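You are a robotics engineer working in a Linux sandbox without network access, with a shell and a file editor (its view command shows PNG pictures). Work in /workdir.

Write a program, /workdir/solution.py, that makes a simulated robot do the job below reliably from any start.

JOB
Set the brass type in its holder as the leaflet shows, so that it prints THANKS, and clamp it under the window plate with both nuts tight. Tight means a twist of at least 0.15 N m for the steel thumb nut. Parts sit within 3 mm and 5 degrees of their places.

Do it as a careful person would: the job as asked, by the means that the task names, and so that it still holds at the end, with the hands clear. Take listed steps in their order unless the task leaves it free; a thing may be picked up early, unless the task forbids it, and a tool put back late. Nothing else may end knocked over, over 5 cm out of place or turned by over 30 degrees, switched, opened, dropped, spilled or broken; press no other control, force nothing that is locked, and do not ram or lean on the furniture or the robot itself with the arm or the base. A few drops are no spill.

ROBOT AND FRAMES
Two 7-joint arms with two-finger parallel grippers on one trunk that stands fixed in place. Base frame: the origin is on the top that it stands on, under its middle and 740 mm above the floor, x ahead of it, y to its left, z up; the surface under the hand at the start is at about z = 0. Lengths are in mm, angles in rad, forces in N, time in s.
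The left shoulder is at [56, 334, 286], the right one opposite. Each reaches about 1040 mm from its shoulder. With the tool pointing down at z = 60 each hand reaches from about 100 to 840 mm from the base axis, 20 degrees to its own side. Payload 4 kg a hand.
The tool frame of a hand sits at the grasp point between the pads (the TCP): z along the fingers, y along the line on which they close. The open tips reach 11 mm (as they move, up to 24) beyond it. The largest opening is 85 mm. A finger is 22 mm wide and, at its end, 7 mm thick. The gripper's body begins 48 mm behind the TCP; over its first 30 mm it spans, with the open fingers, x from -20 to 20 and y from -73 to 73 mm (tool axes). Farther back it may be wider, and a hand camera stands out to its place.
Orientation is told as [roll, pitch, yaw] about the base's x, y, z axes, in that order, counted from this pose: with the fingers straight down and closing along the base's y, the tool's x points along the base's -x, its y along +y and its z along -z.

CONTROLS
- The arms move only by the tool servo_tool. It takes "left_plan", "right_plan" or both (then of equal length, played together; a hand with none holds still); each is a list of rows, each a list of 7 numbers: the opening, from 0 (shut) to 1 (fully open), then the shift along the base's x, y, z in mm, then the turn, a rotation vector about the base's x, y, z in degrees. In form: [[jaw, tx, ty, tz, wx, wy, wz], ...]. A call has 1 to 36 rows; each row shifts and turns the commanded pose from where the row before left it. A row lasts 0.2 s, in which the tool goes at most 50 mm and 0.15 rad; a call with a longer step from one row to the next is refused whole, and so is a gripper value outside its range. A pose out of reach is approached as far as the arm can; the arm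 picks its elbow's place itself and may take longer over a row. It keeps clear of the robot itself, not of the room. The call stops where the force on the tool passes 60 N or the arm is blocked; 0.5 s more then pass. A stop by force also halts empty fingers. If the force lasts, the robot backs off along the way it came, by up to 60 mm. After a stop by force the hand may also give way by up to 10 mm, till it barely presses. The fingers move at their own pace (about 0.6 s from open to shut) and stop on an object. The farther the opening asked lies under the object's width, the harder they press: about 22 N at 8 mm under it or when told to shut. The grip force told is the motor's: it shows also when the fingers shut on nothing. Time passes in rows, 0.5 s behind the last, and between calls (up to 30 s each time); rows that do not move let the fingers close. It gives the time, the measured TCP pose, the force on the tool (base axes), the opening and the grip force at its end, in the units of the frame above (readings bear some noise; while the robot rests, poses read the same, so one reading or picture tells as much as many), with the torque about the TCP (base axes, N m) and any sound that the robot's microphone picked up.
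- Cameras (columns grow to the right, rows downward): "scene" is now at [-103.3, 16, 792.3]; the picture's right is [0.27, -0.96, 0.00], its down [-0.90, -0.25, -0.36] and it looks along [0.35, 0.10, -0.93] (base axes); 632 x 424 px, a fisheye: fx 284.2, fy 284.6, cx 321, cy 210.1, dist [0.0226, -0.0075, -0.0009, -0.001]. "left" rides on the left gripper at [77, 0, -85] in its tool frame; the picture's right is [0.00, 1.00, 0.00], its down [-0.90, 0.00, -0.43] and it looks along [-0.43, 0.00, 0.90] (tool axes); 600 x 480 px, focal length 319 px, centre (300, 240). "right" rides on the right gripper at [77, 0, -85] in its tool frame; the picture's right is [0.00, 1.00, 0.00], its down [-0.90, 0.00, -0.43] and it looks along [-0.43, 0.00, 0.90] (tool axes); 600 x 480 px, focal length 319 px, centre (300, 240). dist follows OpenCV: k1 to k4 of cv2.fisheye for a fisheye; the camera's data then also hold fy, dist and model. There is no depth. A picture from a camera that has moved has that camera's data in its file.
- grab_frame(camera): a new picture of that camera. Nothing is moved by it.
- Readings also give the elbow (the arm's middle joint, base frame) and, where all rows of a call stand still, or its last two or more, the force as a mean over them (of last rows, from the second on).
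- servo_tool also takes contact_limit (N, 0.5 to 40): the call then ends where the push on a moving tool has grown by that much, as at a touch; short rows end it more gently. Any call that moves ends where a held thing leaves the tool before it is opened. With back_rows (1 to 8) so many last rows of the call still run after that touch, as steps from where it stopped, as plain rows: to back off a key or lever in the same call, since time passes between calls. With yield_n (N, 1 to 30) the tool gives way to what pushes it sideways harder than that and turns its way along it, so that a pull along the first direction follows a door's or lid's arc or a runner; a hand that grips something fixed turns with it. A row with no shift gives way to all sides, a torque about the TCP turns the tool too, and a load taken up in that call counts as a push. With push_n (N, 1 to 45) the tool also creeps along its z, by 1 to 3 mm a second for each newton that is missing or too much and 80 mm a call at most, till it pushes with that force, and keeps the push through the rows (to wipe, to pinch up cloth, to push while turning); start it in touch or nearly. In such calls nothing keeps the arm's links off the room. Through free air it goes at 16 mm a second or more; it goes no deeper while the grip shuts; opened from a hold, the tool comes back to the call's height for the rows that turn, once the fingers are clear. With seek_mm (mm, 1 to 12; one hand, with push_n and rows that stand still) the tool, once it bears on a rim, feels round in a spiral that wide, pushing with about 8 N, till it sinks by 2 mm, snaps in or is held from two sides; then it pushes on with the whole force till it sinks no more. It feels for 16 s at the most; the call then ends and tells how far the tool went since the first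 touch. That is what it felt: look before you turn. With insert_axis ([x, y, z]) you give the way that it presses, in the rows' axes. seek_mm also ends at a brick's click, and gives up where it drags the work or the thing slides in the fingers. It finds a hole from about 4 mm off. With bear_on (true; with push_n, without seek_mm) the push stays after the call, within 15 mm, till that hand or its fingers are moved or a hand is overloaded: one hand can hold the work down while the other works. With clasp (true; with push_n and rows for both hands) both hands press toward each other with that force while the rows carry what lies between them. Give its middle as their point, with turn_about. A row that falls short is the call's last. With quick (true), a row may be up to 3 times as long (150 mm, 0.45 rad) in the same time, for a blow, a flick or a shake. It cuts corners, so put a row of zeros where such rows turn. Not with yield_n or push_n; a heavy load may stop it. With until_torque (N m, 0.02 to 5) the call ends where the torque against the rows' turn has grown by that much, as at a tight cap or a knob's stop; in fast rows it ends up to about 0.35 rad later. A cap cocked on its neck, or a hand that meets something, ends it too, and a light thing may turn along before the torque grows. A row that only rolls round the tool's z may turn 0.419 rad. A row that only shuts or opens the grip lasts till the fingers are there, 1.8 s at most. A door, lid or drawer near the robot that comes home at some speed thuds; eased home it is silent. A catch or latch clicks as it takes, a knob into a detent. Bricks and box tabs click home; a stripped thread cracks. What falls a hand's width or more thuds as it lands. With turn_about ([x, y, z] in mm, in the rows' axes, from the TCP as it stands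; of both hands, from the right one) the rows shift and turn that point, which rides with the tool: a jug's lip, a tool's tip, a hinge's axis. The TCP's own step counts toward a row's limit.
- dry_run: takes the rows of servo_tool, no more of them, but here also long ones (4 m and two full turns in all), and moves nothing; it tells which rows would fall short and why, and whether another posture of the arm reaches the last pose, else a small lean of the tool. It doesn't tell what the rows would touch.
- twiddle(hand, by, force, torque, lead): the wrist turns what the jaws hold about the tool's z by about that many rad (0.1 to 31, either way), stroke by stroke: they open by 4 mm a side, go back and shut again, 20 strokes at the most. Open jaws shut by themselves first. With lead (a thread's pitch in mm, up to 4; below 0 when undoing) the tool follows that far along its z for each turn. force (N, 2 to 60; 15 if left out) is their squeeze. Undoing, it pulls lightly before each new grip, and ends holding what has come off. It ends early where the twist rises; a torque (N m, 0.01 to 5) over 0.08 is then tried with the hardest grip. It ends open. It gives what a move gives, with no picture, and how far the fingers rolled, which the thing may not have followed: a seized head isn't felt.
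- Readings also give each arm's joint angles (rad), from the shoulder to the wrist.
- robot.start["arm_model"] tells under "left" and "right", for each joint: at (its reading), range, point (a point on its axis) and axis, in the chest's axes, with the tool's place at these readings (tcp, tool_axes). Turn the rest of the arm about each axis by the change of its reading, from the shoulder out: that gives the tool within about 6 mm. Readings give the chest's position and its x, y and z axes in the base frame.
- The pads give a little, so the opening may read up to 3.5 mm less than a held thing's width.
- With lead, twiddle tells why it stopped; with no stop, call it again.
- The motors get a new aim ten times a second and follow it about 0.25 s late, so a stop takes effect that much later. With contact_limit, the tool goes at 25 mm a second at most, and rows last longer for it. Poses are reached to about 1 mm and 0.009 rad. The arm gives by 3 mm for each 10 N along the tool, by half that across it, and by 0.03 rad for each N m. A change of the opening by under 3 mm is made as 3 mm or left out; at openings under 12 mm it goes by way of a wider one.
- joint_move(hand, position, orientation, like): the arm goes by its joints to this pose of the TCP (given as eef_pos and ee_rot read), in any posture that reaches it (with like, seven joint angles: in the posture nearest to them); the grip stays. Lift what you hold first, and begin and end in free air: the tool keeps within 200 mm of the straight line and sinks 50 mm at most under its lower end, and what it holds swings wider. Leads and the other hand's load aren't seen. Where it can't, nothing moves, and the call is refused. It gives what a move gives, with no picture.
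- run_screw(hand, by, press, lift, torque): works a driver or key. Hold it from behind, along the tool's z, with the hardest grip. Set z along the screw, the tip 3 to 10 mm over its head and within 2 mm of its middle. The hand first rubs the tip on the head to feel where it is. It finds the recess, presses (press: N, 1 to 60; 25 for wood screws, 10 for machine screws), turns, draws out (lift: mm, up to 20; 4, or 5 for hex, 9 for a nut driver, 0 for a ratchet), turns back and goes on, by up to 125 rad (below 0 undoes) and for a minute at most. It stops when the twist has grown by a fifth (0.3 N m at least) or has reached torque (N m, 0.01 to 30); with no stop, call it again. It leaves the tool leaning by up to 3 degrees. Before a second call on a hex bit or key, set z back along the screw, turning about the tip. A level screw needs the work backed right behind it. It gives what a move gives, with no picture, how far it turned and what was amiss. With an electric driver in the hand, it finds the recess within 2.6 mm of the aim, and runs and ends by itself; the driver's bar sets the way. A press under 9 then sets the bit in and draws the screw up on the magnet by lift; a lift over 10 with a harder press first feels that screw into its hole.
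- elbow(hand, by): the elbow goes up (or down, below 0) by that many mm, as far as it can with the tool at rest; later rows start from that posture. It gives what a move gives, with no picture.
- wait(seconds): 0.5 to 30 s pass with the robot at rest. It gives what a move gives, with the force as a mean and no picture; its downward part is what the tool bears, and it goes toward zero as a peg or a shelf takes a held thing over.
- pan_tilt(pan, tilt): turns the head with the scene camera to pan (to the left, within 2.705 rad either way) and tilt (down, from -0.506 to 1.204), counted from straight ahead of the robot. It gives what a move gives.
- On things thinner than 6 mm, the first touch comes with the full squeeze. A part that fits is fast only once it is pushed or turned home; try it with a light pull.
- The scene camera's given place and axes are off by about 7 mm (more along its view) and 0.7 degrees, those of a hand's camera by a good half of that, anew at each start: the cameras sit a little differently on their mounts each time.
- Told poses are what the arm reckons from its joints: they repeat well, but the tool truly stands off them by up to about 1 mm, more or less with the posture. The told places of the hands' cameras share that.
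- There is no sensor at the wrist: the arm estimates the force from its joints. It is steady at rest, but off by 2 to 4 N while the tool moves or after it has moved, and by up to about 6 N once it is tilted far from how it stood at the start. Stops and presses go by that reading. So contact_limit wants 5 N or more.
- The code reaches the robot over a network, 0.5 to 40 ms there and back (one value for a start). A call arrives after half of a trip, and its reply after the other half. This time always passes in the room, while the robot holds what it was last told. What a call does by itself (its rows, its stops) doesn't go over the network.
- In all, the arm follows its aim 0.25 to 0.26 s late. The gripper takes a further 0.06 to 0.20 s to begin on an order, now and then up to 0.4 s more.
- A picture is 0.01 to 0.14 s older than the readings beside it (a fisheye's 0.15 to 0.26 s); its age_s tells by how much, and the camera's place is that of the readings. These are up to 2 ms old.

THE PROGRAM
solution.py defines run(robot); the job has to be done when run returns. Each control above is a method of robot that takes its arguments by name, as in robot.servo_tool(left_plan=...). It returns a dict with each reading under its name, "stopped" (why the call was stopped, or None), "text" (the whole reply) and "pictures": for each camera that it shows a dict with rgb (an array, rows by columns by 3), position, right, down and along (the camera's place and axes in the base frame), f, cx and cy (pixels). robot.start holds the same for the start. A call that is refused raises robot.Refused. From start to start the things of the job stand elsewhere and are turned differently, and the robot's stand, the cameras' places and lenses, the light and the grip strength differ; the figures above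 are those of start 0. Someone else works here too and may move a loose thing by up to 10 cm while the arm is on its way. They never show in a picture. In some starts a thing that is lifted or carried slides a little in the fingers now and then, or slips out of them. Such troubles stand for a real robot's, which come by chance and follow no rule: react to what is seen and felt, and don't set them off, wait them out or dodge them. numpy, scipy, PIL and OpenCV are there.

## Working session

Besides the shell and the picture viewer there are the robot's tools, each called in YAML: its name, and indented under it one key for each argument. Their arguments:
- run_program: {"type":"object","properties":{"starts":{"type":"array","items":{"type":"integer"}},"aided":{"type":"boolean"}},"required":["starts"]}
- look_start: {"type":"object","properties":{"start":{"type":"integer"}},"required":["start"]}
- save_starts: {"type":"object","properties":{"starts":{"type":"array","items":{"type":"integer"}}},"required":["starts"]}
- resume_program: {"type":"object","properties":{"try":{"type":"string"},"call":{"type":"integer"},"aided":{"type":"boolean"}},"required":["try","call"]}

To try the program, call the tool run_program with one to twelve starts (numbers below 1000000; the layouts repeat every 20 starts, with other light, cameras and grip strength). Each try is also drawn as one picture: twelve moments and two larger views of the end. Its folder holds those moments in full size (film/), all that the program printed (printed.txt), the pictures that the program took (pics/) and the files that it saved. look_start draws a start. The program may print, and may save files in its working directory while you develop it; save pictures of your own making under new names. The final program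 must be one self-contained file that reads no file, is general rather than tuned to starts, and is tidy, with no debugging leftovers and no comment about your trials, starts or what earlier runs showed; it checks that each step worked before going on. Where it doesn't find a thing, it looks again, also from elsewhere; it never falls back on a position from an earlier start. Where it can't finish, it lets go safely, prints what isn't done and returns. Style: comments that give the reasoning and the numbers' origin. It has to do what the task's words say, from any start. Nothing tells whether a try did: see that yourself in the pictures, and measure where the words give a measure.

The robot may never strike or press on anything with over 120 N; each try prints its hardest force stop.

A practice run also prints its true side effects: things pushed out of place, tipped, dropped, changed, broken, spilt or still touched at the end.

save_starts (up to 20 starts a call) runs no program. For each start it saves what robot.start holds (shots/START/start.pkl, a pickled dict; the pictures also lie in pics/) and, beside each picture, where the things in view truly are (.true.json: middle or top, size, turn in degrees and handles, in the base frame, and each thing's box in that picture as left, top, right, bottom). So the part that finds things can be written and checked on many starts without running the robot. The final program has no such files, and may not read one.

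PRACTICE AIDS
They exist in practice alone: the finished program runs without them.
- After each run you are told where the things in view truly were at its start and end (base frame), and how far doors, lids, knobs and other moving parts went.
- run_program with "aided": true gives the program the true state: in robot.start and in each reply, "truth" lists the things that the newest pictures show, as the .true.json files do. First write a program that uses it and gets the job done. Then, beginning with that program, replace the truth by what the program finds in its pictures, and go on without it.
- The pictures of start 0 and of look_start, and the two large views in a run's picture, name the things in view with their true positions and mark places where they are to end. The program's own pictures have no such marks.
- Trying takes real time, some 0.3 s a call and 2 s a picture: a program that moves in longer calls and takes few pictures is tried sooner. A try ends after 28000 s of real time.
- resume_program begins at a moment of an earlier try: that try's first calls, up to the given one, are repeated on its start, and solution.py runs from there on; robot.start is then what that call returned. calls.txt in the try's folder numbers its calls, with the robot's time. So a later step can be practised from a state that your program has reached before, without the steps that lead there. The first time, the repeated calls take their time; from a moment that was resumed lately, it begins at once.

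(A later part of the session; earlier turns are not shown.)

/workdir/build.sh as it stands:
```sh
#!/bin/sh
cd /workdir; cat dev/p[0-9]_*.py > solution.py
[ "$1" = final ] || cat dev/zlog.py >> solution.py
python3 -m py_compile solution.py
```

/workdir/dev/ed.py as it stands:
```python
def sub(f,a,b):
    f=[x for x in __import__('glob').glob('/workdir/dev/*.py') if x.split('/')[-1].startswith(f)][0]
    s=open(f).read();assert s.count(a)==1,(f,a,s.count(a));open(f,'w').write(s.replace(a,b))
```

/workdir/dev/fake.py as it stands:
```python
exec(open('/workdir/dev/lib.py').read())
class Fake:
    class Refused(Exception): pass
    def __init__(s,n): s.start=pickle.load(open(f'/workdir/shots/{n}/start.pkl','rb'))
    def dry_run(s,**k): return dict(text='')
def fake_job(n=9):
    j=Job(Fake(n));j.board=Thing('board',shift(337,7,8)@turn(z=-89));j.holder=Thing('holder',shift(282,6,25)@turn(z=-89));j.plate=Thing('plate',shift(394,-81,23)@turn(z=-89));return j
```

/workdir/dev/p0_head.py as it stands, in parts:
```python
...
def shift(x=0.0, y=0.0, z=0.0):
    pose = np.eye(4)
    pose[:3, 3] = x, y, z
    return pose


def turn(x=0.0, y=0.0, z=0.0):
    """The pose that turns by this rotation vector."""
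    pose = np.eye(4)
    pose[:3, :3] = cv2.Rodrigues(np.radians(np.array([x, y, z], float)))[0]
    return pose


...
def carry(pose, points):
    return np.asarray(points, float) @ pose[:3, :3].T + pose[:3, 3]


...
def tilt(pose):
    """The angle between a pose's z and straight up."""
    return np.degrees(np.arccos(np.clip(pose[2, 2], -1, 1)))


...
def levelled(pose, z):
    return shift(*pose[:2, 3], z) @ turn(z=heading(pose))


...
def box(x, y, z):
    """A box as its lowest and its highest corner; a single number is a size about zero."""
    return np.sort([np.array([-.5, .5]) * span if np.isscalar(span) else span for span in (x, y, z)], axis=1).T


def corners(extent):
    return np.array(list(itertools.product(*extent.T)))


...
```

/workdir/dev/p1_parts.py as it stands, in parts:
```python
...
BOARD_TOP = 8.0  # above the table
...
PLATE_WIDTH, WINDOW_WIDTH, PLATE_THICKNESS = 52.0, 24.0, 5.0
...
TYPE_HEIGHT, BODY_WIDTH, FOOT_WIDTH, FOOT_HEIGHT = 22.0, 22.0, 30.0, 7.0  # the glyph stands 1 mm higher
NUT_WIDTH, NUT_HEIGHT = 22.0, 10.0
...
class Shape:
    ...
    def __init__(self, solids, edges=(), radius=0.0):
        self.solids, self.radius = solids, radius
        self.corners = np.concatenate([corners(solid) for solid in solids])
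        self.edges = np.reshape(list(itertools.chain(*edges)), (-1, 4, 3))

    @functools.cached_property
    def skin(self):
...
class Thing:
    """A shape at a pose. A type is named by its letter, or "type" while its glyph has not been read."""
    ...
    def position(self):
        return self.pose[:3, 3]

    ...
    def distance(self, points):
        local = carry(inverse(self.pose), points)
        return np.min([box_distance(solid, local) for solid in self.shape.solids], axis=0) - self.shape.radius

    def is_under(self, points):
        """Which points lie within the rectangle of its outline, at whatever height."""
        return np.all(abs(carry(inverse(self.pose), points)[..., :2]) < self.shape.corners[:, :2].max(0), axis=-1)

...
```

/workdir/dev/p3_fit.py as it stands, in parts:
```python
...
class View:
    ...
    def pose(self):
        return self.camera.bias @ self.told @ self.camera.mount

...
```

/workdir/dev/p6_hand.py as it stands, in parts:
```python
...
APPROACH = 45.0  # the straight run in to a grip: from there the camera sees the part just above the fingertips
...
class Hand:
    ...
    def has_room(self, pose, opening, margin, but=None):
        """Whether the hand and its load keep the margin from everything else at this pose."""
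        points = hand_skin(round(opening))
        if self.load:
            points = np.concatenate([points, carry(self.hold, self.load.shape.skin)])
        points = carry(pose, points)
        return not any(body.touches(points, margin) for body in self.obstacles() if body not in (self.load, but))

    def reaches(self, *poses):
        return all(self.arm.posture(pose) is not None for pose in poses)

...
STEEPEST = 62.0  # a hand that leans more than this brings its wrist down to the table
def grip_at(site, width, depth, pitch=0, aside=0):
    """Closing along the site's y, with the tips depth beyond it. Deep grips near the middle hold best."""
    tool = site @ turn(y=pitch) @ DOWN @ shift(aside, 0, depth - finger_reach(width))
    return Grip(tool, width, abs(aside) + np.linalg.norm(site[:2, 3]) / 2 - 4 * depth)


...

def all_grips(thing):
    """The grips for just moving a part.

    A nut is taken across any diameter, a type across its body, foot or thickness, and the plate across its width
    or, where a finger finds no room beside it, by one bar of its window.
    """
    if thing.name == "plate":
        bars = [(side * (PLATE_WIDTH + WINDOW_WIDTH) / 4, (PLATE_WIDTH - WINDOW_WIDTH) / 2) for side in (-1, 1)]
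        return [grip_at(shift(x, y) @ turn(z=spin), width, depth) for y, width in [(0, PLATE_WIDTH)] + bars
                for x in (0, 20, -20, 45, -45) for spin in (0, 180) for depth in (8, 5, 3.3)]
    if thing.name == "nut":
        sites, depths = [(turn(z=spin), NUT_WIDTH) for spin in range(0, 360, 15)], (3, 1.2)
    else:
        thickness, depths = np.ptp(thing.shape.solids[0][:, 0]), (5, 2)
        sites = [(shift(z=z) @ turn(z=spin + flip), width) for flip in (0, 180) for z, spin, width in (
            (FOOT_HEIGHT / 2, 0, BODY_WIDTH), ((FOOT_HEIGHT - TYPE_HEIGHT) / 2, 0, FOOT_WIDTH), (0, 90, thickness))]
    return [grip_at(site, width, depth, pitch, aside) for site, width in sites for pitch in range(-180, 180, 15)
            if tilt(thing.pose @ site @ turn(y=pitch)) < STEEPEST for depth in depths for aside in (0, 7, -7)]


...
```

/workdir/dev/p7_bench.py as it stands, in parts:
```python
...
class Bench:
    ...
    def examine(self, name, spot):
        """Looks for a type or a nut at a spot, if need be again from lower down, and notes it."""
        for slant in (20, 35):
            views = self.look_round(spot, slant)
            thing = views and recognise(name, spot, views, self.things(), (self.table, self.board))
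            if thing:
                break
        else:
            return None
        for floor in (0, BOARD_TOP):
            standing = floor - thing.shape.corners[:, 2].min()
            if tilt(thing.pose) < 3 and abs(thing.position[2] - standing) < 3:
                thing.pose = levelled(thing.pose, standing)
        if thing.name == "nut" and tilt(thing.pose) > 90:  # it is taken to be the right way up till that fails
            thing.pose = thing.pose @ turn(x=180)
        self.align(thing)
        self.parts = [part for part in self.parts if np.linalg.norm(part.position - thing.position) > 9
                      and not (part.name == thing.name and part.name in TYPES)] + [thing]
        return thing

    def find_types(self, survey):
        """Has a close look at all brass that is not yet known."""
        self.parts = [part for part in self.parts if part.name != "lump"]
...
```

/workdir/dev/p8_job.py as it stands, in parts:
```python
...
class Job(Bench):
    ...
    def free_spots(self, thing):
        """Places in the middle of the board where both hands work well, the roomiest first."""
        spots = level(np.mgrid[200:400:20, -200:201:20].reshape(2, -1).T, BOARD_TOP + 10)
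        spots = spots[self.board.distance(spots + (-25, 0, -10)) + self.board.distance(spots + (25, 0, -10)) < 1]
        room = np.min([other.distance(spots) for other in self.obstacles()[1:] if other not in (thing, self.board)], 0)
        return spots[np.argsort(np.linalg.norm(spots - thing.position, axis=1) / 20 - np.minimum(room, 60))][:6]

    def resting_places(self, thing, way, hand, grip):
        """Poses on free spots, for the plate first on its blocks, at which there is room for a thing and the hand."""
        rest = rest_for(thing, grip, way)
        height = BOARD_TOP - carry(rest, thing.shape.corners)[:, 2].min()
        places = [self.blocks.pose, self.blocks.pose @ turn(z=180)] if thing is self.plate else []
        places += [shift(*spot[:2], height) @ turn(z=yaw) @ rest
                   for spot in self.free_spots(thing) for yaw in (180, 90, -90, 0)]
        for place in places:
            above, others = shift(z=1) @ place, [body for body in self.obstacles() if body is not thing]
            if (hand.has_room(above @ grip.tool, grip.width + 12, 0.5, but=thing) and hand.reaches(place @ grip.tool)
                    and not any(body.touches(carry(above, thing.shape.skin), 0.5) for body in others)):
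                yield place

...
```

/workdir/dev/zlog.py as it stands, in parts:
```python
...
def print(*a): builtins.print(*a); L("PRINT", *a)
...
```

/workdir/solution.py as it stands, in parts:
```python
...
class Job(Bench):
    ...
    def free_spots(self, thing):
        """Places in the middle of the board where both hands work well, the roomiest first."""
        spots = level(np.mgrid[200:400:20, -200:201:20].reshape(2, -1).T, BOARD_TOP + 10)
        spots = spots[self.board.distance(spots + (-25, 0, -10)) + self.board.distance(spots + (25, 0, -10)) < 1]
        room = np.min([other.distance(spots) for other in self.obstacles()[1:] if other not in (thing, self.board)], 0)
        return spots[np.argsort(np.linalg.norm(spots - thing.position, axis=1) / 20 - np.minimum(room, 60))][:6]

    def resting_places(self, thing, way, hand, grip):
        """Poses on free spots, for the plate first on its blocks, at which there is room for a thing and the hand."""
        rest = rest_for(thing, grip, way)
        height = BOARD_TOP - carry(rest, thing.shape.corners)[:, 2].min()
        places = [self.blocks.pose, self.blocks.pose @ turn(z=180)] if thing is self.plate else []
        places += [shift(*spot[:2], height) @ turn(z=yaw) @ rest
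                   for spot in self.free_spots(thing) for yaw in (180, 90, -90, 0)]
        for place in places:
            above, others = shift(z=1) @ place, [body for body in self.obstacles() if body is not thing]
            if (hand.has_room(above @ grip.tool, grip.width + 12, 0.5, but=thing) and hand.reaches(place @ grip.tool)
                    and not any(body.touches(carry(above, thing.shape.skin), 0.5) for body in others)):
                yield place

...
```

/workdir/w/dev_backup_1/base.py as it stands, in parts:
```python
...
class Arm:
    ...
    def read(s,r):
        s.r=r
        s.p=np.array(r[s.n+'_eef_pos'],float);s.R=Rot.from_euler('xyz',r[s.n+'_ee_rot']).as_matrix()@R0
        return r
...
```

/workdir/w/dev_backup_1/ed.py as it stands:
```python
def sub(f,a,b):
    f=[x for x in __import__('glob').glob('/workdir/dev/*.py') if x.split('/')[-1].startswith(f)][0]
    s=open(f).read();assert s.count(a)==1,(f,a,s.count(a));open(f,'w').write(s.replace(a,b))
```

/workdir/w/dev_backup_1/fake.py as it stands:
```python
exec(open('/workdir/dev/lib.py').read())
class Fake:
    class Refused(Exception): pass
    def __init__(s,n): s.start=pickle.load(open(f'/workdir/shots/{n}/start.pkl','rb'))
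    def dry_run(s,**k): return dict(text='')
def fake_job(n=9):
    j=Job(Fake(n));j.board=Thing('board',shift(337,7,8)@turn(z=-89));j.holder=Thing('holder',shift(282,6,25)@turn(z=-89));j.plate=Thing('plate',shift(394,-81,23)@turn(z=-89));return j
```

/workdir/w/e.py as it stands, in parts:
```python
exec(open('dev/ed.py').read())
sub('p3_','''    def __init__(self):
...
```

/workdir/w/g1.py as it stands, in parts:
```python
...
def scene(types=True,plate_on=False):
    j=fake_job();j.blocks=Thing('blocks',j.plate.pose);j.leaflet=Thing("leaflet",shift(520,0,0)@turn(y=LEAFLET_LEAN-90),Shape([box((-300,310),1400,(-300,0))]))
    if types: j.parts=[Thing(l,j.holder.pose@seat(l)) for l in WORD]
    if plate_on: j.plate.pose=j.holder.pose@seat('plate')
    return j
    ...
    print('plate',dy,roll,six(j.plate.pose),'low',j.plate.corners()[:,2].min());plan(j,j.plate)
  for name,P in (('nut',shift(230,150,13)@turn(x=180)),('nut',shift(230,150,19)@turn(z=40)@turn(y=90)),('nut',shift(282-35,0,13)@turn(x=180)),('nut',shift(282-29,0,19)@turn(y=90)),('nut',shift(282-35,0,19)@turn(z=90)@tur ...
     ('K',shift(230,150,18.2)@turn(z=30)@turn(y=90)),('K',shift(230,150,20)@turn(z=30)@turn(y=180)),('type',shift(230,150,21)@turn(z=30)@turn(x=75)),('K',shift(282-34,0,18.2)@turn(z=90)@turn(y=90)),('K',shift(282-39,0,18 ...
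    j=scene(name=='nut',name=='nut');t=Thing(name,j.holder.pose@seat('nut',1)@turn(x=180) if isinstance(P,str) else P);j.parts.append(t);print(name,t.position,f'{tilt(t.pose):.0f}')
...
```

```bash
cd /workdir && python3 - <<'EOF'
exec(open('dev/ed.py').read())
s=open('dev/p6_hand.py').read()
i=s.index('def all_grips(thing):');j=s.index('WAYS = ')
s=s[:i]+'''def plate_grips():
    """Across its width or, where a finger finds no room beside it, by a bar of its window, if need be by the edges."""
    bar, middle = (PLATE_WIDTH - WINDOW_WIDTH) / 2, (PLATE_WIDTH + WINDOW_WIDTH) / 4
    sites = [(turn(), PLATE_WIDTH)]
    for side, roll in itertools.product((-1, 1), (0, 18, -18)):
        across = carry(turn(x=roll), corners(box(0, bar, PLATE_THICKNESS)))[:, 1]
        sites.append((shift(y=side * middle) @ turn(x=roll), np.ptp(across)))
    return [grip_at(shift(x, 0, -PLATE_THICKNESS / 2) @ site @ turn(z=spin), width, depth) for site, width in sites
            for x in (0, 20, -20, 45, -45) for spin in (0, 180) for depth in (5.5, 3, 0.8)]


def all_grips(thing):
    """The grips for just moving a part: a nut across a diameter or its faces, a type across body, foot or thickness."""
    if thing.name == "plate":
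        return plate_grips()
    if thing.name == "nut":
        sites = [(turn(z=spin), NUT_WIDTH) for spin in range(0, 360, 15)]
        sites += [(turn(x=side), NUT_HEIGHT) for side in (-90, 90)]
        depths, asides = (3, 1.2, 0.3), (0, 7, -7)
    else:
        thickness = np.ptp(thing.shape.solids[0][:, 0])
        sites = [(shift(z=z) @ turn(z=spin + flip), width) for flip in (0, 180) for z, spin, width in (
            (FOOT_HEIGHT / 2, 0, BODY_WIDTH), ((FOOT_HEIGHT - TYPE_HEIGHT) / 2, 0, FOOT_WIDTH), (0, 90, thickness))]
        depths, asides = (5, 2, 0, -1.5), (0, 1.5, -1.5, 4, -4, 7, -7)
    return [grip_at(site, width, depth, pitch, aside) for site, width in sites for pitch in range(-180, 180, 15)
            if tilt(thing.pose @ site @ turn(y=pitch)) < STEEPEST for depth in depths for aside in asides]


def opening_for(hand, thing, grip):
    """How wide to open for a grip: 6 mm a side, or 3 in a tight spot. None if the hand cannot get at it."""
    tool = thing.pose @ grip.tool
    if hand.has_room(tool, grip.width + 3, 1.1) and hand.reaches(tool, tool @ shift(z=-APPROACH)):
        for opening in (grip.width + 12, grip.width + 6):
            if all(hand.has_room(tool @ shift(z=-back), opening, 1.2) for back in (0, 10, 25, APPROACH)):
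                return opening
    return None


'''+s[j:]
open('dev/p6_hand.py','w').write(s)
sub('p6_','abs(aside) + np.linalg.norm(site[:2, 3]) / 2 - 4 * depth)','abs(aside) + np.linalg.norm(site[:3, 3]) - 4 * depth)')
EOF
python3 w/g1.py
```

```text
plate 38 11 [320.59 -27.33  26.75  -0.19  11.   -89.  ] low 16.880830202971516
   upright left w 14.0 open 26.0 grip [ 0.   19.   16.66] lean 11->0 place [394. -81.  23.] tilt 0 0.1s
plate 45 19 [326.99   6.79  22.5   -0.33  19.   -89.  ] low 9.307635106117344
   upright left w 14.859876200006886 open 26.859876200006887 grip [ 0.   12.31 18.08] lean 1->18 place [394. -81.  23.] tilt 0 0.1s
plate 30 -35 [312.     6.52  32.5   -0.61  34.99 -89.  ] low 13.49125243342785
   upright left w 14.859876200006886 open 20.859876200006887 grip [ 0.   13.08 15.71] lean 17->18 place [394. -81.  23.] tilt 0 0.0s
plate 25 -28 [307.17  -3.56  37.75  -0.49  28.   -89.  ] low 21.12900140327221
   upright left w 52.0 open 64.0 grip [ 0.    0.   12.65] lean 28->0 place [394. -81.  23.] tilt 0 0.0s
plate 0 0 [282.35 -14.    45.     0.     0.   -89.  ] low 40.0
   upright left w 52.0 open 64.0 grip [ 0.    0.   12.65] lean 0->0 place [394. -81.  23.] tilt 0 0.0s
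plate 8 0 [290.     6.14  45.     0.     0.   -89.  ] low 40.0
   upright left w 52.0 open 64.0 grip [ 0.    0.   12.65] lean 0->0 place [394. -81.  23.] tilt 0 0.0s
plate 52 0 [333.99   6.91  13.     0.     0.   -89.  ] low 8.0
   upright left w 14.0 open 26.0 grip [-20.    19.    21.36] lean 0->0 place [394. -81.  23.] tilt 0 0.2s
plate -40 -20 [242.01   5.3   23.5    0.35 -20.   -89.  ] low 9.909013169603075
   upright left w 14.859876200006886 open 26.859876200006887 grip [  0.   -12.31  18.08] lean 2->18 place [394. -81.  23.] tilt 0 0.1s
plate 20 0 [303.04 -53.64  45.     0.     0.   -89.  ] low 40.0
   upright left w 14.0 open 26.0 grip [ 0.   19.   16.66] lean 0->0 place [394. -81.  23.] tilt 0 0.0s
plate 82 12 [365.51 -79.56  20.75   0.21 -12.   -89.  ] low 10.453558035069232
   upright left w 14.0 open 26.0 grip [ 0.   19.   16.66] lean 12->0 place [394. -81.  23.] tilt 0 0.0s
nut [230. 150.  13.] 180
   sideways left w 22.0 open 34.0 grip [  4.49 -16.76 -18.1 ] lean 60->30 place [220.   180.    18.82] tilt 90 5.1s
   sideways left w 22.0 open 34.0 grip [  5.34 -19.94  -5.53] lean 15->15 place [220.   180.    18.82] tilt 90 1.9s
   sideways left w 22.0 open 34.0 grip [  5.34 -19.94  -5.53] lean 15->15 place [220.   180.    18.82] tilt 90 1.9s
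   sideways left w 22.0 open 34.0 grip [  5.34 -19.94  -5.53] lean 15->15 place [220.   180.    18.82] tilt 90 1.9s
nut [230. 150.  19.] 90
   upright left w 22.0 open 34.0 grip [-16.57   0.    17.65] lean 30->60 place [280. 200.  13.] tilt 0 1.3s
nut [247.   0.  13.] 180
   as it is left w 22.0 open 34.0 grip [ -7.     0.   -21.37] lean 0->0 place [380. -80.  13.] tilt 180 4.3s
   sideways left w 22.0 open 34.0 grip [ -4.49  16.76 -18.1 ] lean 60->30 place [380.   -80.    18.82] tilt 90 8.4s
   sideways left w 22.0 open 34.0 grip [-5.53 20.64  0.  ] lean 0->0 place [380.   -80.    18.82] tilt 90 3.8s
   sideways left w 22.0 open 34.0 grip [-5.53 20.64  0.  ] lean 0->0 place [380.   -80.    18.82] tilt 90 3.9s
nut [253.   0.  19.] 90
   there is no way to grip the nut 7.3s
nut [247.   0.  19.] 90
   sideways left w 10.0 open 22.0 grip [-21.7   7.    0. ] lean 0->0 place [380. -80.  18.] tilt 90 1.5s
   sideways left w 22.0 open 34.0 grip [-21.37   0.     0.  ] lean 0->0 place [380. -80.  18.] tilt 90 3.5s
   sideways left w 22.0 open 34.0 grip [-21.37   0.     0.  ] lean 0->0 place [380. -80.  18.] tilt 90 3.5s
   sideways left w 22.0 open 34.0 grip [-21.37   0.     0.  ] lean 0->0 place [380. -80.  18.] tilt 90 3.6s
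nut [283.76 -94.98  35.  ] 180
   sideways left w 22.0 open 34.0 grip [-15.02  -8.67 -18.1 ] lean 60->30 place [ 280.   -180.     18.91] tilt 90 8.0s
   upright left w 22.0 open 34.0 grip [-15.02  -8.67  18.1 ] lean 30->60 place [ 280. -200.   13.] tilt 0 0.9s
nut [282.   0.  47.] 0
   upright left w 22.0 open 34.0 grip [ 0.    0.   21.37] lean 0->0 place [380. -80.  13.] tilt 0 0.1s
nut [130. -99.  10.] 30
   upright left w 22.0 open 34.0 grip [ 0.    5.53 20.64] lean 15->15 place [ 220. -160.   13.] tilt 0 0.1s
K [230.  150.   18.2] 90
   upright left w 22.0 open 34.0 grip [-17.23   0.    22.86] lean 45->45 place [220. 180.  19.] tilt 0 1.1s
K [230. 150.  20.] 180
   sideways left w 30.0 open 42.0 grip [-13.29   0.   -20.79] lean 45->45 place [220.  180.   18.2] tilt 90 0.2s
   sideways left w 30.0 open 42.0 grip [-18.16   0.   -12.37] lean 15->15 place [220.  180.   18.2] tilt 90 1.7s
   sideways left w 30.0 open 42.0 grip [-18.16   0.   -12.37] lean 15->15 place [220.  180.   18.2] tilt 90 1.7s
   sideways left w 30.0 open 42.0 grip [-18.16   0.   -12.37] lean 15->15 place [220.  180.   18.2] tilt 90 1.8s
type [230. 150.  21.] 75
   upright left w 20.5 open 32.5 grip [ 0.   13.75 13.75] lean 30->45 place [240. 180.  19.] tilt 0 0.1s
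K [248.    0.   18.2] 90
   there is no way to grip the K 5.9s
K [243.    0.   18.2] 90
   sideways left w 30.0 open 42.0 grip [-18.8   0.   -7.5] lean 0->0 place [ 220.  -160.    18.2] tilt 90 4.7s
   sideways left w 30.0 open 42.0 grip [-18.8   0.   -7.5] lean 0->0 place [ 220.  -160.    18.2] tilt 90 1.7s
   sideways left w 30.0 open 42.0 grip [-18.8   0.   -7.5] lean 0->0 place [ 220.  -160.    18.2] tilt 90 1.7s
   sideways left w 30.0 open 42.0 grip [-18.8   0.   -7.5] lean 0->0 place [ 220.  -160.    18.2] tilt 90 1.7s
K [246.    0.   18.2] 90
   sideways left w 22.0 open 34.0 grip [19.37  0.   10.5 ] lean 0->0 place [ 220.  -160.    18.2] tilt 90 1.1s
   sideways left w 30.0 open 42.0 grip [18.8  0.  -7.5] lean 0->0 place [ 220.  -160.    18.2] tilt 90 1.6s
   sideways left w 30.0 open 42.0 grip [18.8  0.  -7.5] lean 0->0 place [ 220.  -160.    18.2] tilt 90 1.6s
   sideways left w 30.0 open 42.0 grip [18.8  0.  -7.5] lean 0->0 place [ 220.  -160.    18.2] tilt 90 1.7s
K [243.   0.  19.] 0
   upright left w 20.4 open 32.4 grip [ 0.    0.   19.45] lean 0->0 place [ 220. -160.   19.] tilt 0 0.1s
```

```bash
cd /workdir && cat > w/g2.py <<'EOF'
exec(open('/workdir/w/g1.py').read().split("if __name__")[0])
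j=scene(True,True)
for pos in((380,-80),(220,180),(280,-180),(380,100)):
  for yaw in range(0,360,45):
    t=Thing('nut',shift(*pos,19)@turn(z=yaw)@turn(y=90));j.parts=j.parts[:6]+[t];o=[]
    for h in j.hands:
      for spin,pitch in((0,-45),(180,45),(0,-60),(180,60)):
        g=grip_at(turn(z=spin),22,.3,pitch,7*(1 if pitch>0 else -1));g2=grip_at(turn(z=spin),22,.3,pitch,-7*(1 if pitch>0 else -1))
        tool=t.pose@g.tool
        o.append(('R' if h.reaches(tool,tool@shift(z=-45)) else '-')+('O' if opening_for(h,t,g) or opening_for(h,t,g2) else '-')+('P' if any(next(j.resting_places(t,'upright',h,x),None) is not None for x in(g,g2)) else '-'))
    print(pos,yaw,o)
EOF
python3 w/g2.py; python3 - <<'EOF'
exec(open('/workdir/dev/fake.py').read())
j=fake_job();print(np.degrees(j.hands[0].arm.limits))
EOF
```

```text
(380, -80) 0 ['--P', '--P', 'RO-', 'RO-', 'R-P', 'R-P', 'RO-', 'ROP']
(380, -80) 45 ['ROP', 'ROP', 'RO-', 'RO-', '--P', 'ROP', '---', 'ROP']
(380, -80) 90 ['ROP', 'ROP', 'RO-', 'RO-', 'ROP', 'ROP', 'RO-', 'ROP']
(380, -80) 135 ['--P', '--P', 'RO-', 'RO-', 'ROP', 'R-P', 'RO-', 'ROP']
(380, -80) 180 ['ROP', 'ROP', 'RO-', 'RO-', '--P', '--P', 'RO-', 'ROP']
(380, -80) 225 ['ROP', 'ROP', 'RO-', 'RO-', '--P', '--P', '---', '--P']
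(380, -80) 270 ['--P', '--P', 'RO-', 'RO-', '--P', 'ROP', 'RO-', 'ROP']
(380, -80) 315 ['--P', '--P', '---', 'RO-', 'ROP', 'ROP', 'RO-', 'ROP']
(220, 180) 0 ['--P', 'ROP', 'RO-', 'ROP', 'ROP', 'ROP', 'RO-', 'ROP']
(220, 180) 45 ['--P', 'ROP', '---', 'ROP', '--P', '--P', 'RO-', 'ROP']
(220, 180) 90 ['--P', '--P', '---', '--P', '--P', '--P', 'RO-', 'ROP']
(220, 180) 135 ['--P', '--P', '---', '--P', '--P', '--P', 'R--', 'R-P']
(220, 180) 180 ['--P', '--P', '---', '--P', '--P', '--P', '---', '--P']
(220, 180) 225 ['--P', '--P', '---', 'ROP', '--P', '--P', 'RO-', 'ROP']
(220, 180) 270 ['--P', 'ROP', 'RO-', 'ROP', '--P', '--P', 'RO-', 'ROP']
(220, 180) 315 ['--P', 'R-P', '---', 'ROP', 'ROP', 'R-P', 'RO-', 'ROP']
(280, -180) 0 ['ROP', 'ROP', 'RO-', 'ROP', '-OP', 'ROP', 'RO-', 'ROP']
(280, -180) 45 ['ROP', 'ROP', 'RO-', 'ROP', '--P', 'ROP', '---', 'ROP']
(280, -180) 90 ['--P', 'R-P', 'RO-', 'ROP', 'ROP', 'R-P', 'RO-', 'ROP']
(280, -180) 135 ['--P', 'ROP', 'RO-', 'ROP', '--P', 'ROP', 'RO-', 'ROP']
(280, -180) 180 ['--P', '--P', 'RO-', 'ROP', '--P', '--P', '---', '--P']
(280, -180) 225 ['R-P', 'R-P', 'RO-', 'ROP', '--P', '--P', '---', '--P']
(280, -180) 270 ['--P', '--P', '---', '--P', '--P', '--P', '---', '--P']
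(280, -180) 315 ['--P', '--P', '---', '--P', 'ROP', 'ROP', 'RO-', 'ROP']
(380, 100) 0 ['R-P', 'R-P', 'RO-', 'ROP', '--P', '--P', 'RO-', 'ROP']
(380, 100) 45 ['ROP', 'ROP', 'RO-', 'ROP', '--P', '--P', '---', '-OP']
(380, 100) 90 ['--P', 'ROP', 'RO-', 'ROP', '--P', '--P', 'RO-', 'ROP']
(380, 100) 135 ['--P', '--P', '---', '--P', 'ROP', 'ROP', 'RO-', 'ROP']
(380, 100) 180 ['--P', '--P', '-O-', 'ROP', 'ROP', 'ROP', 'RO-', 'ROP']
(380, 100) 225 ['ROP', 'R-P', 'RO-', 'ROP', 'ROP', '--P', 'RO-', 'ROP']
(380, 100) 270 ['ROP', 'ROP', 'RO-', 'ROP', 'ROP', 'ROP', 'RO-', 'ROP']
(380, 100) 315 ['--P', 'ROP', '---', 'ROP', 'ROP', 'ROP', 'RO-', 'ROP']
[[-175.  175.]
 [-126.  126.]
 [-175.  175.]
 [   2.  145.]
 [-175.  175.]
 [-117.  117.]
 [-175.  175.]]
```

```bash
cd /workdir && python3 - <<'EOF'
exec(open('dev/ed.py').read())
sub('p6_','''    """The grips for just moving a part: a nut across a diameter or its faces, a type across body, foot or thickness."""''',
'''    """The grips for just moving a part: a nut across a diameter or its faces, a type across any of its sizes."""''')
sub('p6_','''        thickness = np.ptp(thing.shape.solids[0][:, 0])
        sites = [(shift(z=z) @ turn(z=spin + flip), width) for flip in (0, 180) for z, spin, width in (
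            (FOOT_HEIGHT / 2, 0, BODY_WIDTH), ((FOOT_HEIGHT - TYPE_HEIGHT) / 2, 0, FOOT_WIDTH), (0, 90, thickness))]
''','''        body, foot = shift(z=FOOT_HEIGHT / 2), shift(z=(FOOT_HEIGHT - TYPE_HEIGHT) / 2)
        sizes = ((body, BODY_WIDTH), (foot, FOOT_WIDTH), (turn(z=90), np.ptp(thing.shape.solids[0][:, 0])),
                 (turn(x=90), TYPE_HEIGHT))
        sites = [(site @ turn(z=spin), width) for site, width in sizes for spin in (0, 180)]
''')
sub('p1_','''        self.corners = np.concatenate([corners(solid) for solid in solids])
        self.edges = np.reshape(list(itertools.chain(*edges)), (-1, 4, 3))
''','''        self.edges = np.reshape(list(itertools.chain(*edges)), (-1, 4, 3))
        self.corners = np.concatenate([*map(corners, solids), self.edges[:, 0]])  # all points that may stand out
''')
sub('p7_','''        for floor in (0, BOARD_TOP):
            standing = floor - thing.shape.corners[:, 2].min()
            if tilt(thing.pose) < 3 and abs(thing.position[2] - standing) < 3:
                thing.pose = levelled(thing.pose, standing)
        if thing.name == "nut" and tilt(thing.pose) > 90:  # it is taken to be the right way up till that fails
            thing.pose = thing.pose @ turn(x=180)
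''','''        if thing.name == "nut" and tilt(thing.pose) > 90:  # it is taken to be the right way up till that fails
            thing.pose = thing.pose @ turn(x=180)
        if tilt(thing.pose) < 3:
            thing.pose = levelled(thing.pose, thing.position[2])
        for floor in (0, BOARD_TOP):  # what it rests on tells its height better than the views do
            clearance = thing.corners()[:, 2].min() - floor
            if abs(clearance) < 3:
                thing.pose = shift(z=-clearance) @ thing.pose
''')
sub('p8_','''        spots = spots[self.board.distance(spots + (-25, 0, -10)) + self.board.distance(spots + (25, 0, -10)) < 1]
''','''        spots = spots[self.board.is_under(spots - (25, 0, 0)) & self.board.is_under(spots + (25, 0, 0))
                      & (thing.distance(spots) > 20)]
''')
sub('p8_','''        """Places in the middle of the board where both hands work well, the roomiest first."""''','''        """Other places in the middle of the board, where both hands work well; the roomy and near ones first."""''')
sub('p8_','for yaw in (180, 90, -90, 0)]','for yaw in (0, 90, -90, 180)]')
EOF
sed -i 's/shift(282-29,0,19)/shift(282-31.5,0,19)/; s/shift(282-35,0,19)/shift(282-37,0,19)/; s/shift(282-34,0,18.2)/shift(282-38.5,0,18.2)/' w/g1.py; python3 w/g1.py | tail -62
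```

```text
plate 38 11 [320.59 -27.33  26.75  -0.19  11.   -89.  ] low 16.880830202971516
   upright left w 14.0 open 26.0 grip [ 0.   19.   16.66] lean 11->0 place [394. -81.  23.] tilt 0 0.0s
plate 45 19 [326.99   6.79  22.5   -0.33  19.   -89.  ] low 9.307635106117344
   upright left w 14.859876200006886 open 26.859876200006887 grip [ 0.   12.31 18.08] lean 1->18 place [394. -81.  23.] tilt 0 0.1s
plate 30 -35 [312.     6.52  32.5   -0.61  34.99 -89.  ] low 13.49125243342785
   upright left w 14.859876200006886 open 20.859876200006887 grip [ 0.   13.08 15.71] lean 17->18 place [394. -81.  23.] tilt 0 0.1s
plate 25 -28 [307.17  -3.56  37.75  -0.49  28.   -89.  ] low 21.12900140327221
   upright left w 52.0 open 64.0 grip [ 0.    0.   12.65] lean 28->0 place [394. -81.  23.] tilt 0 0.0s
plate 0 0 [282.35 -14.    45.     0.     0.   -89.  ] low 40.0
   upright left w 52.0 open 64.0 grip [ 0.    0.   12.65] lean 0->0 place [394. -81.  23.] tilt 0 0.0s
plate 8 0 [290.     6.14  45.     0.     0.   -89.  ] low 40.0
   upright left w 52.0 open 64.0 grip [ 0.    0.   12.65] lean 0->0 place [394. -81.  23.] tilt 0 0.0s
plate 52 0 [333.99   6.91  13.     0.     0.   -89.  ] low 8.0
   upright left w 14.0 open 26.0 grip [-20.    19.    21.36] lean 0->0 place [394. -81.  23.] tilt 0 0.2s
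plate -40 -20 [242.01   5.3   23.5    0.35 -20.   -89.  ] low 9.909013169603075
   upright left w 14.859876200006886 open 26.859876200006887 grip [  0.   -12.31  18.08] lean 2->18 place [394. -81.  23.] tilt 0 0.1s
plate 20 0 [303.04 -53.64  45.     0.     0.   -89.  ] low 40.0
   upright left w 14.0 open 26.0 grip [ 0.   19.   16.66] lean 0->0 place [394. -81.  23.] tilt 0 0.0s
plate 82 12 [365.51 -79.56  20.75   0.21 -12.   -89.  ] low 10.453558035069232
   upright left w 14.0 open 26.0 grip [ 0.   19.   16.66] lean 12->0 place [394. -81.  23.] tilt 0 0.0s
nut [230. 150.  13.] 180
   sideways left w 22.0 open 34.0 grip [  4.49 -16.76 -18.1 ] lean 60->30 place [220.   180.    18.89] tilt 90 5.3s
   sideways left w 22.0 open 34.0 grip [  5.34 -19.94  -5.53] lean 15->15 place [260.   200.    18.89] tilt 90 2.8s
   upright left w 22.0 open 34.0 grip [  3.12 -11.63  20.85] lean 60->30 place [220. 200.  13.] tilt 0 0.5s
nut [230. 150.  19.] 90
   upright left w 22.0 open 34.0 grip [-16.57   0.    17.65] lean 30->60 place [280. 200.  13.] tilt 0 1.3s
nut [247.   0.  13.] 180
   as it is left w 22.0 open 34.0 grip [ -7.     0.   -21.37] lean 0->0 place [380. -80.  13.] tilt 180 4.4s
   sideways left w 22.0 open 34.0 grip [  4.49 -16.76 -18.1 ] lean 60->30 place [ 300.   -180.     18.89] tilt 90 9.0s
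   upright left w 22.0 open 34.0 grip [  4.49 -16.76  18.1 ] lean 30->60 place [ 260. -200.   13.] tilt 0 1.9s
nut [250.5   0.   19. ] 90
   sideways left w 22.0 open 28.0 grip [-21.37   0.    -7.  ] lean 0->0 place [380.  -80.   18.9] tilt 90 1.8s
   upright right w 22.0 open 34.0 grip [-17.35   0.    18.1 ] lean 30->60 place [ 300. -180.   13.] tilt 0 2.7s
nut [245.   0.  19.] 90
   sideways left w 10.0 open 16.0 grip [-20.96   5.62   0.  ] lean 15->0 place [380.   -80.    18.89] tilt 90 1.8s
   upright left w 22.0 open 34.0 grip [-16.76   4.49  18.1 ] lean 30->60 place [ 320. -200.   13.] tilt 0 1.2s
nut [283.76 -94.98  35.  ] 180
   sideways left w 22.0 open 34.0 grip [-15.02  -8.67 -18.1 ] lean 60->30 place [ 280.   -180.     18.91] tilt 90 8.5s
   upright left w 22.0 open 34.0 grip [-15.02  -8.67  18.1 ] lean 30->60 place [ 240. -200.   13.] tilt 0 2.0s
nut [282.   0.  47.] 0
   upright left w 22.0 open 34.0 grip [ 0.    0.   21.37] lean 0->0 place [380. -80.  13.] tilt 0 0.1s
nut [130. -99.  10.] 30
   upright left w 22.0 open 34.0 grip [ 0.    5.53 20.64] lean 15->15 place [ 220. -160.   13.] tilt 0 0.1s
K [230.  150.   18.2] 90
   upright left w 22.0 open 34.0 grip [-17.23   0.    22.86] lean 45->45 place [220. 200.  19.] tilt 0 1.2s
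K [230. 150.  20.] 180
   sideways left w 30.0 open 42.0 grip [-13.29   0.   -20.79] lean 45->45 place [220.  200.   18.2] tilt 90 0.2s
   sideways left w 22.0 open 34.0 grip [-18.71  -5.01   0.  ] lean 15->15 place [260.  200.   18.2] tilt 90 2.9s
   upright left w 22.0 open 34.0 grip [-17.23   0.    22.86] lean 45->45 place [300. 200.  19.] tilt 0 1.4s
type [230. 150.  21.] 75
   upright left w 20.5 open 32.5 grip [ 0.   13.75 13.75] lean 30->45 place [260. 200.  19.] tilt 0 0.1s
K [243.5   0.   18.2] 90
   sideways left w 22.0 open 34.0 grip [-19.37  -0.     0.  ] lean 0->0 place [ 220.  -160.    18.2] tilt 90 1.2s
   upright left w 22.0 open 34.0 grip [-17.23   0.    22.86] lean 45->45 place [ 220. -200.   19.] tilt 0 1.9s
K [243.    0.   18.2] 90
   sideways left w 30.0 open 42.0 grip [-18.8   0.   -7.5] lean 0->0 place [ 220.  -160.    18.2] tilt 90 5.3s
   upright left w 22.0 open 34.0 grip [-17.23   0.    22.86] lean 45->45 place [ 220. -200.   19.] tilt 0 1.8s
K [246.    0.   18.2] 90
   sideways left w 22.0 open 34.0 grip [19.37  0.   10.5 ] lean 0->0 place [ 220.  -160.    18.2] tilt 90 1.2s
   upright left w 22.0 open 34.0 grip [17.23  0.   22.86] lean 45->45 place [ 220. -200.   19.] tilt 0 1.7s
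K [243.   0.  19.] 0
   upright left w 20.4 open 32.4 grip [ 0.    0.   19.45] lean 0->0 place [ 220. -160.   19.] tilt 0 0.1s
```

```bash
cd /workdir && python3 - <<'EOF'
exec(open('dev/ed.py').read())
sub('p8_','''        places += [shift(*spot[:2], height) @ turn(z=yaw) @ rest
                   for spot in self.free_spots(thing) for yaw in (0, 90, -90, 180)]''','''        places += [shift(*spot[:2], height) @ turn(z=yaw) @ rest
                   for yaw, spot in itertools.product((0, 90, -90, 180), self.free_spots(thing))]''')
EOF
./build.sh && python3 -m pyflakes solution.py 2>/dev/null | head
```

```text
(no output)
```

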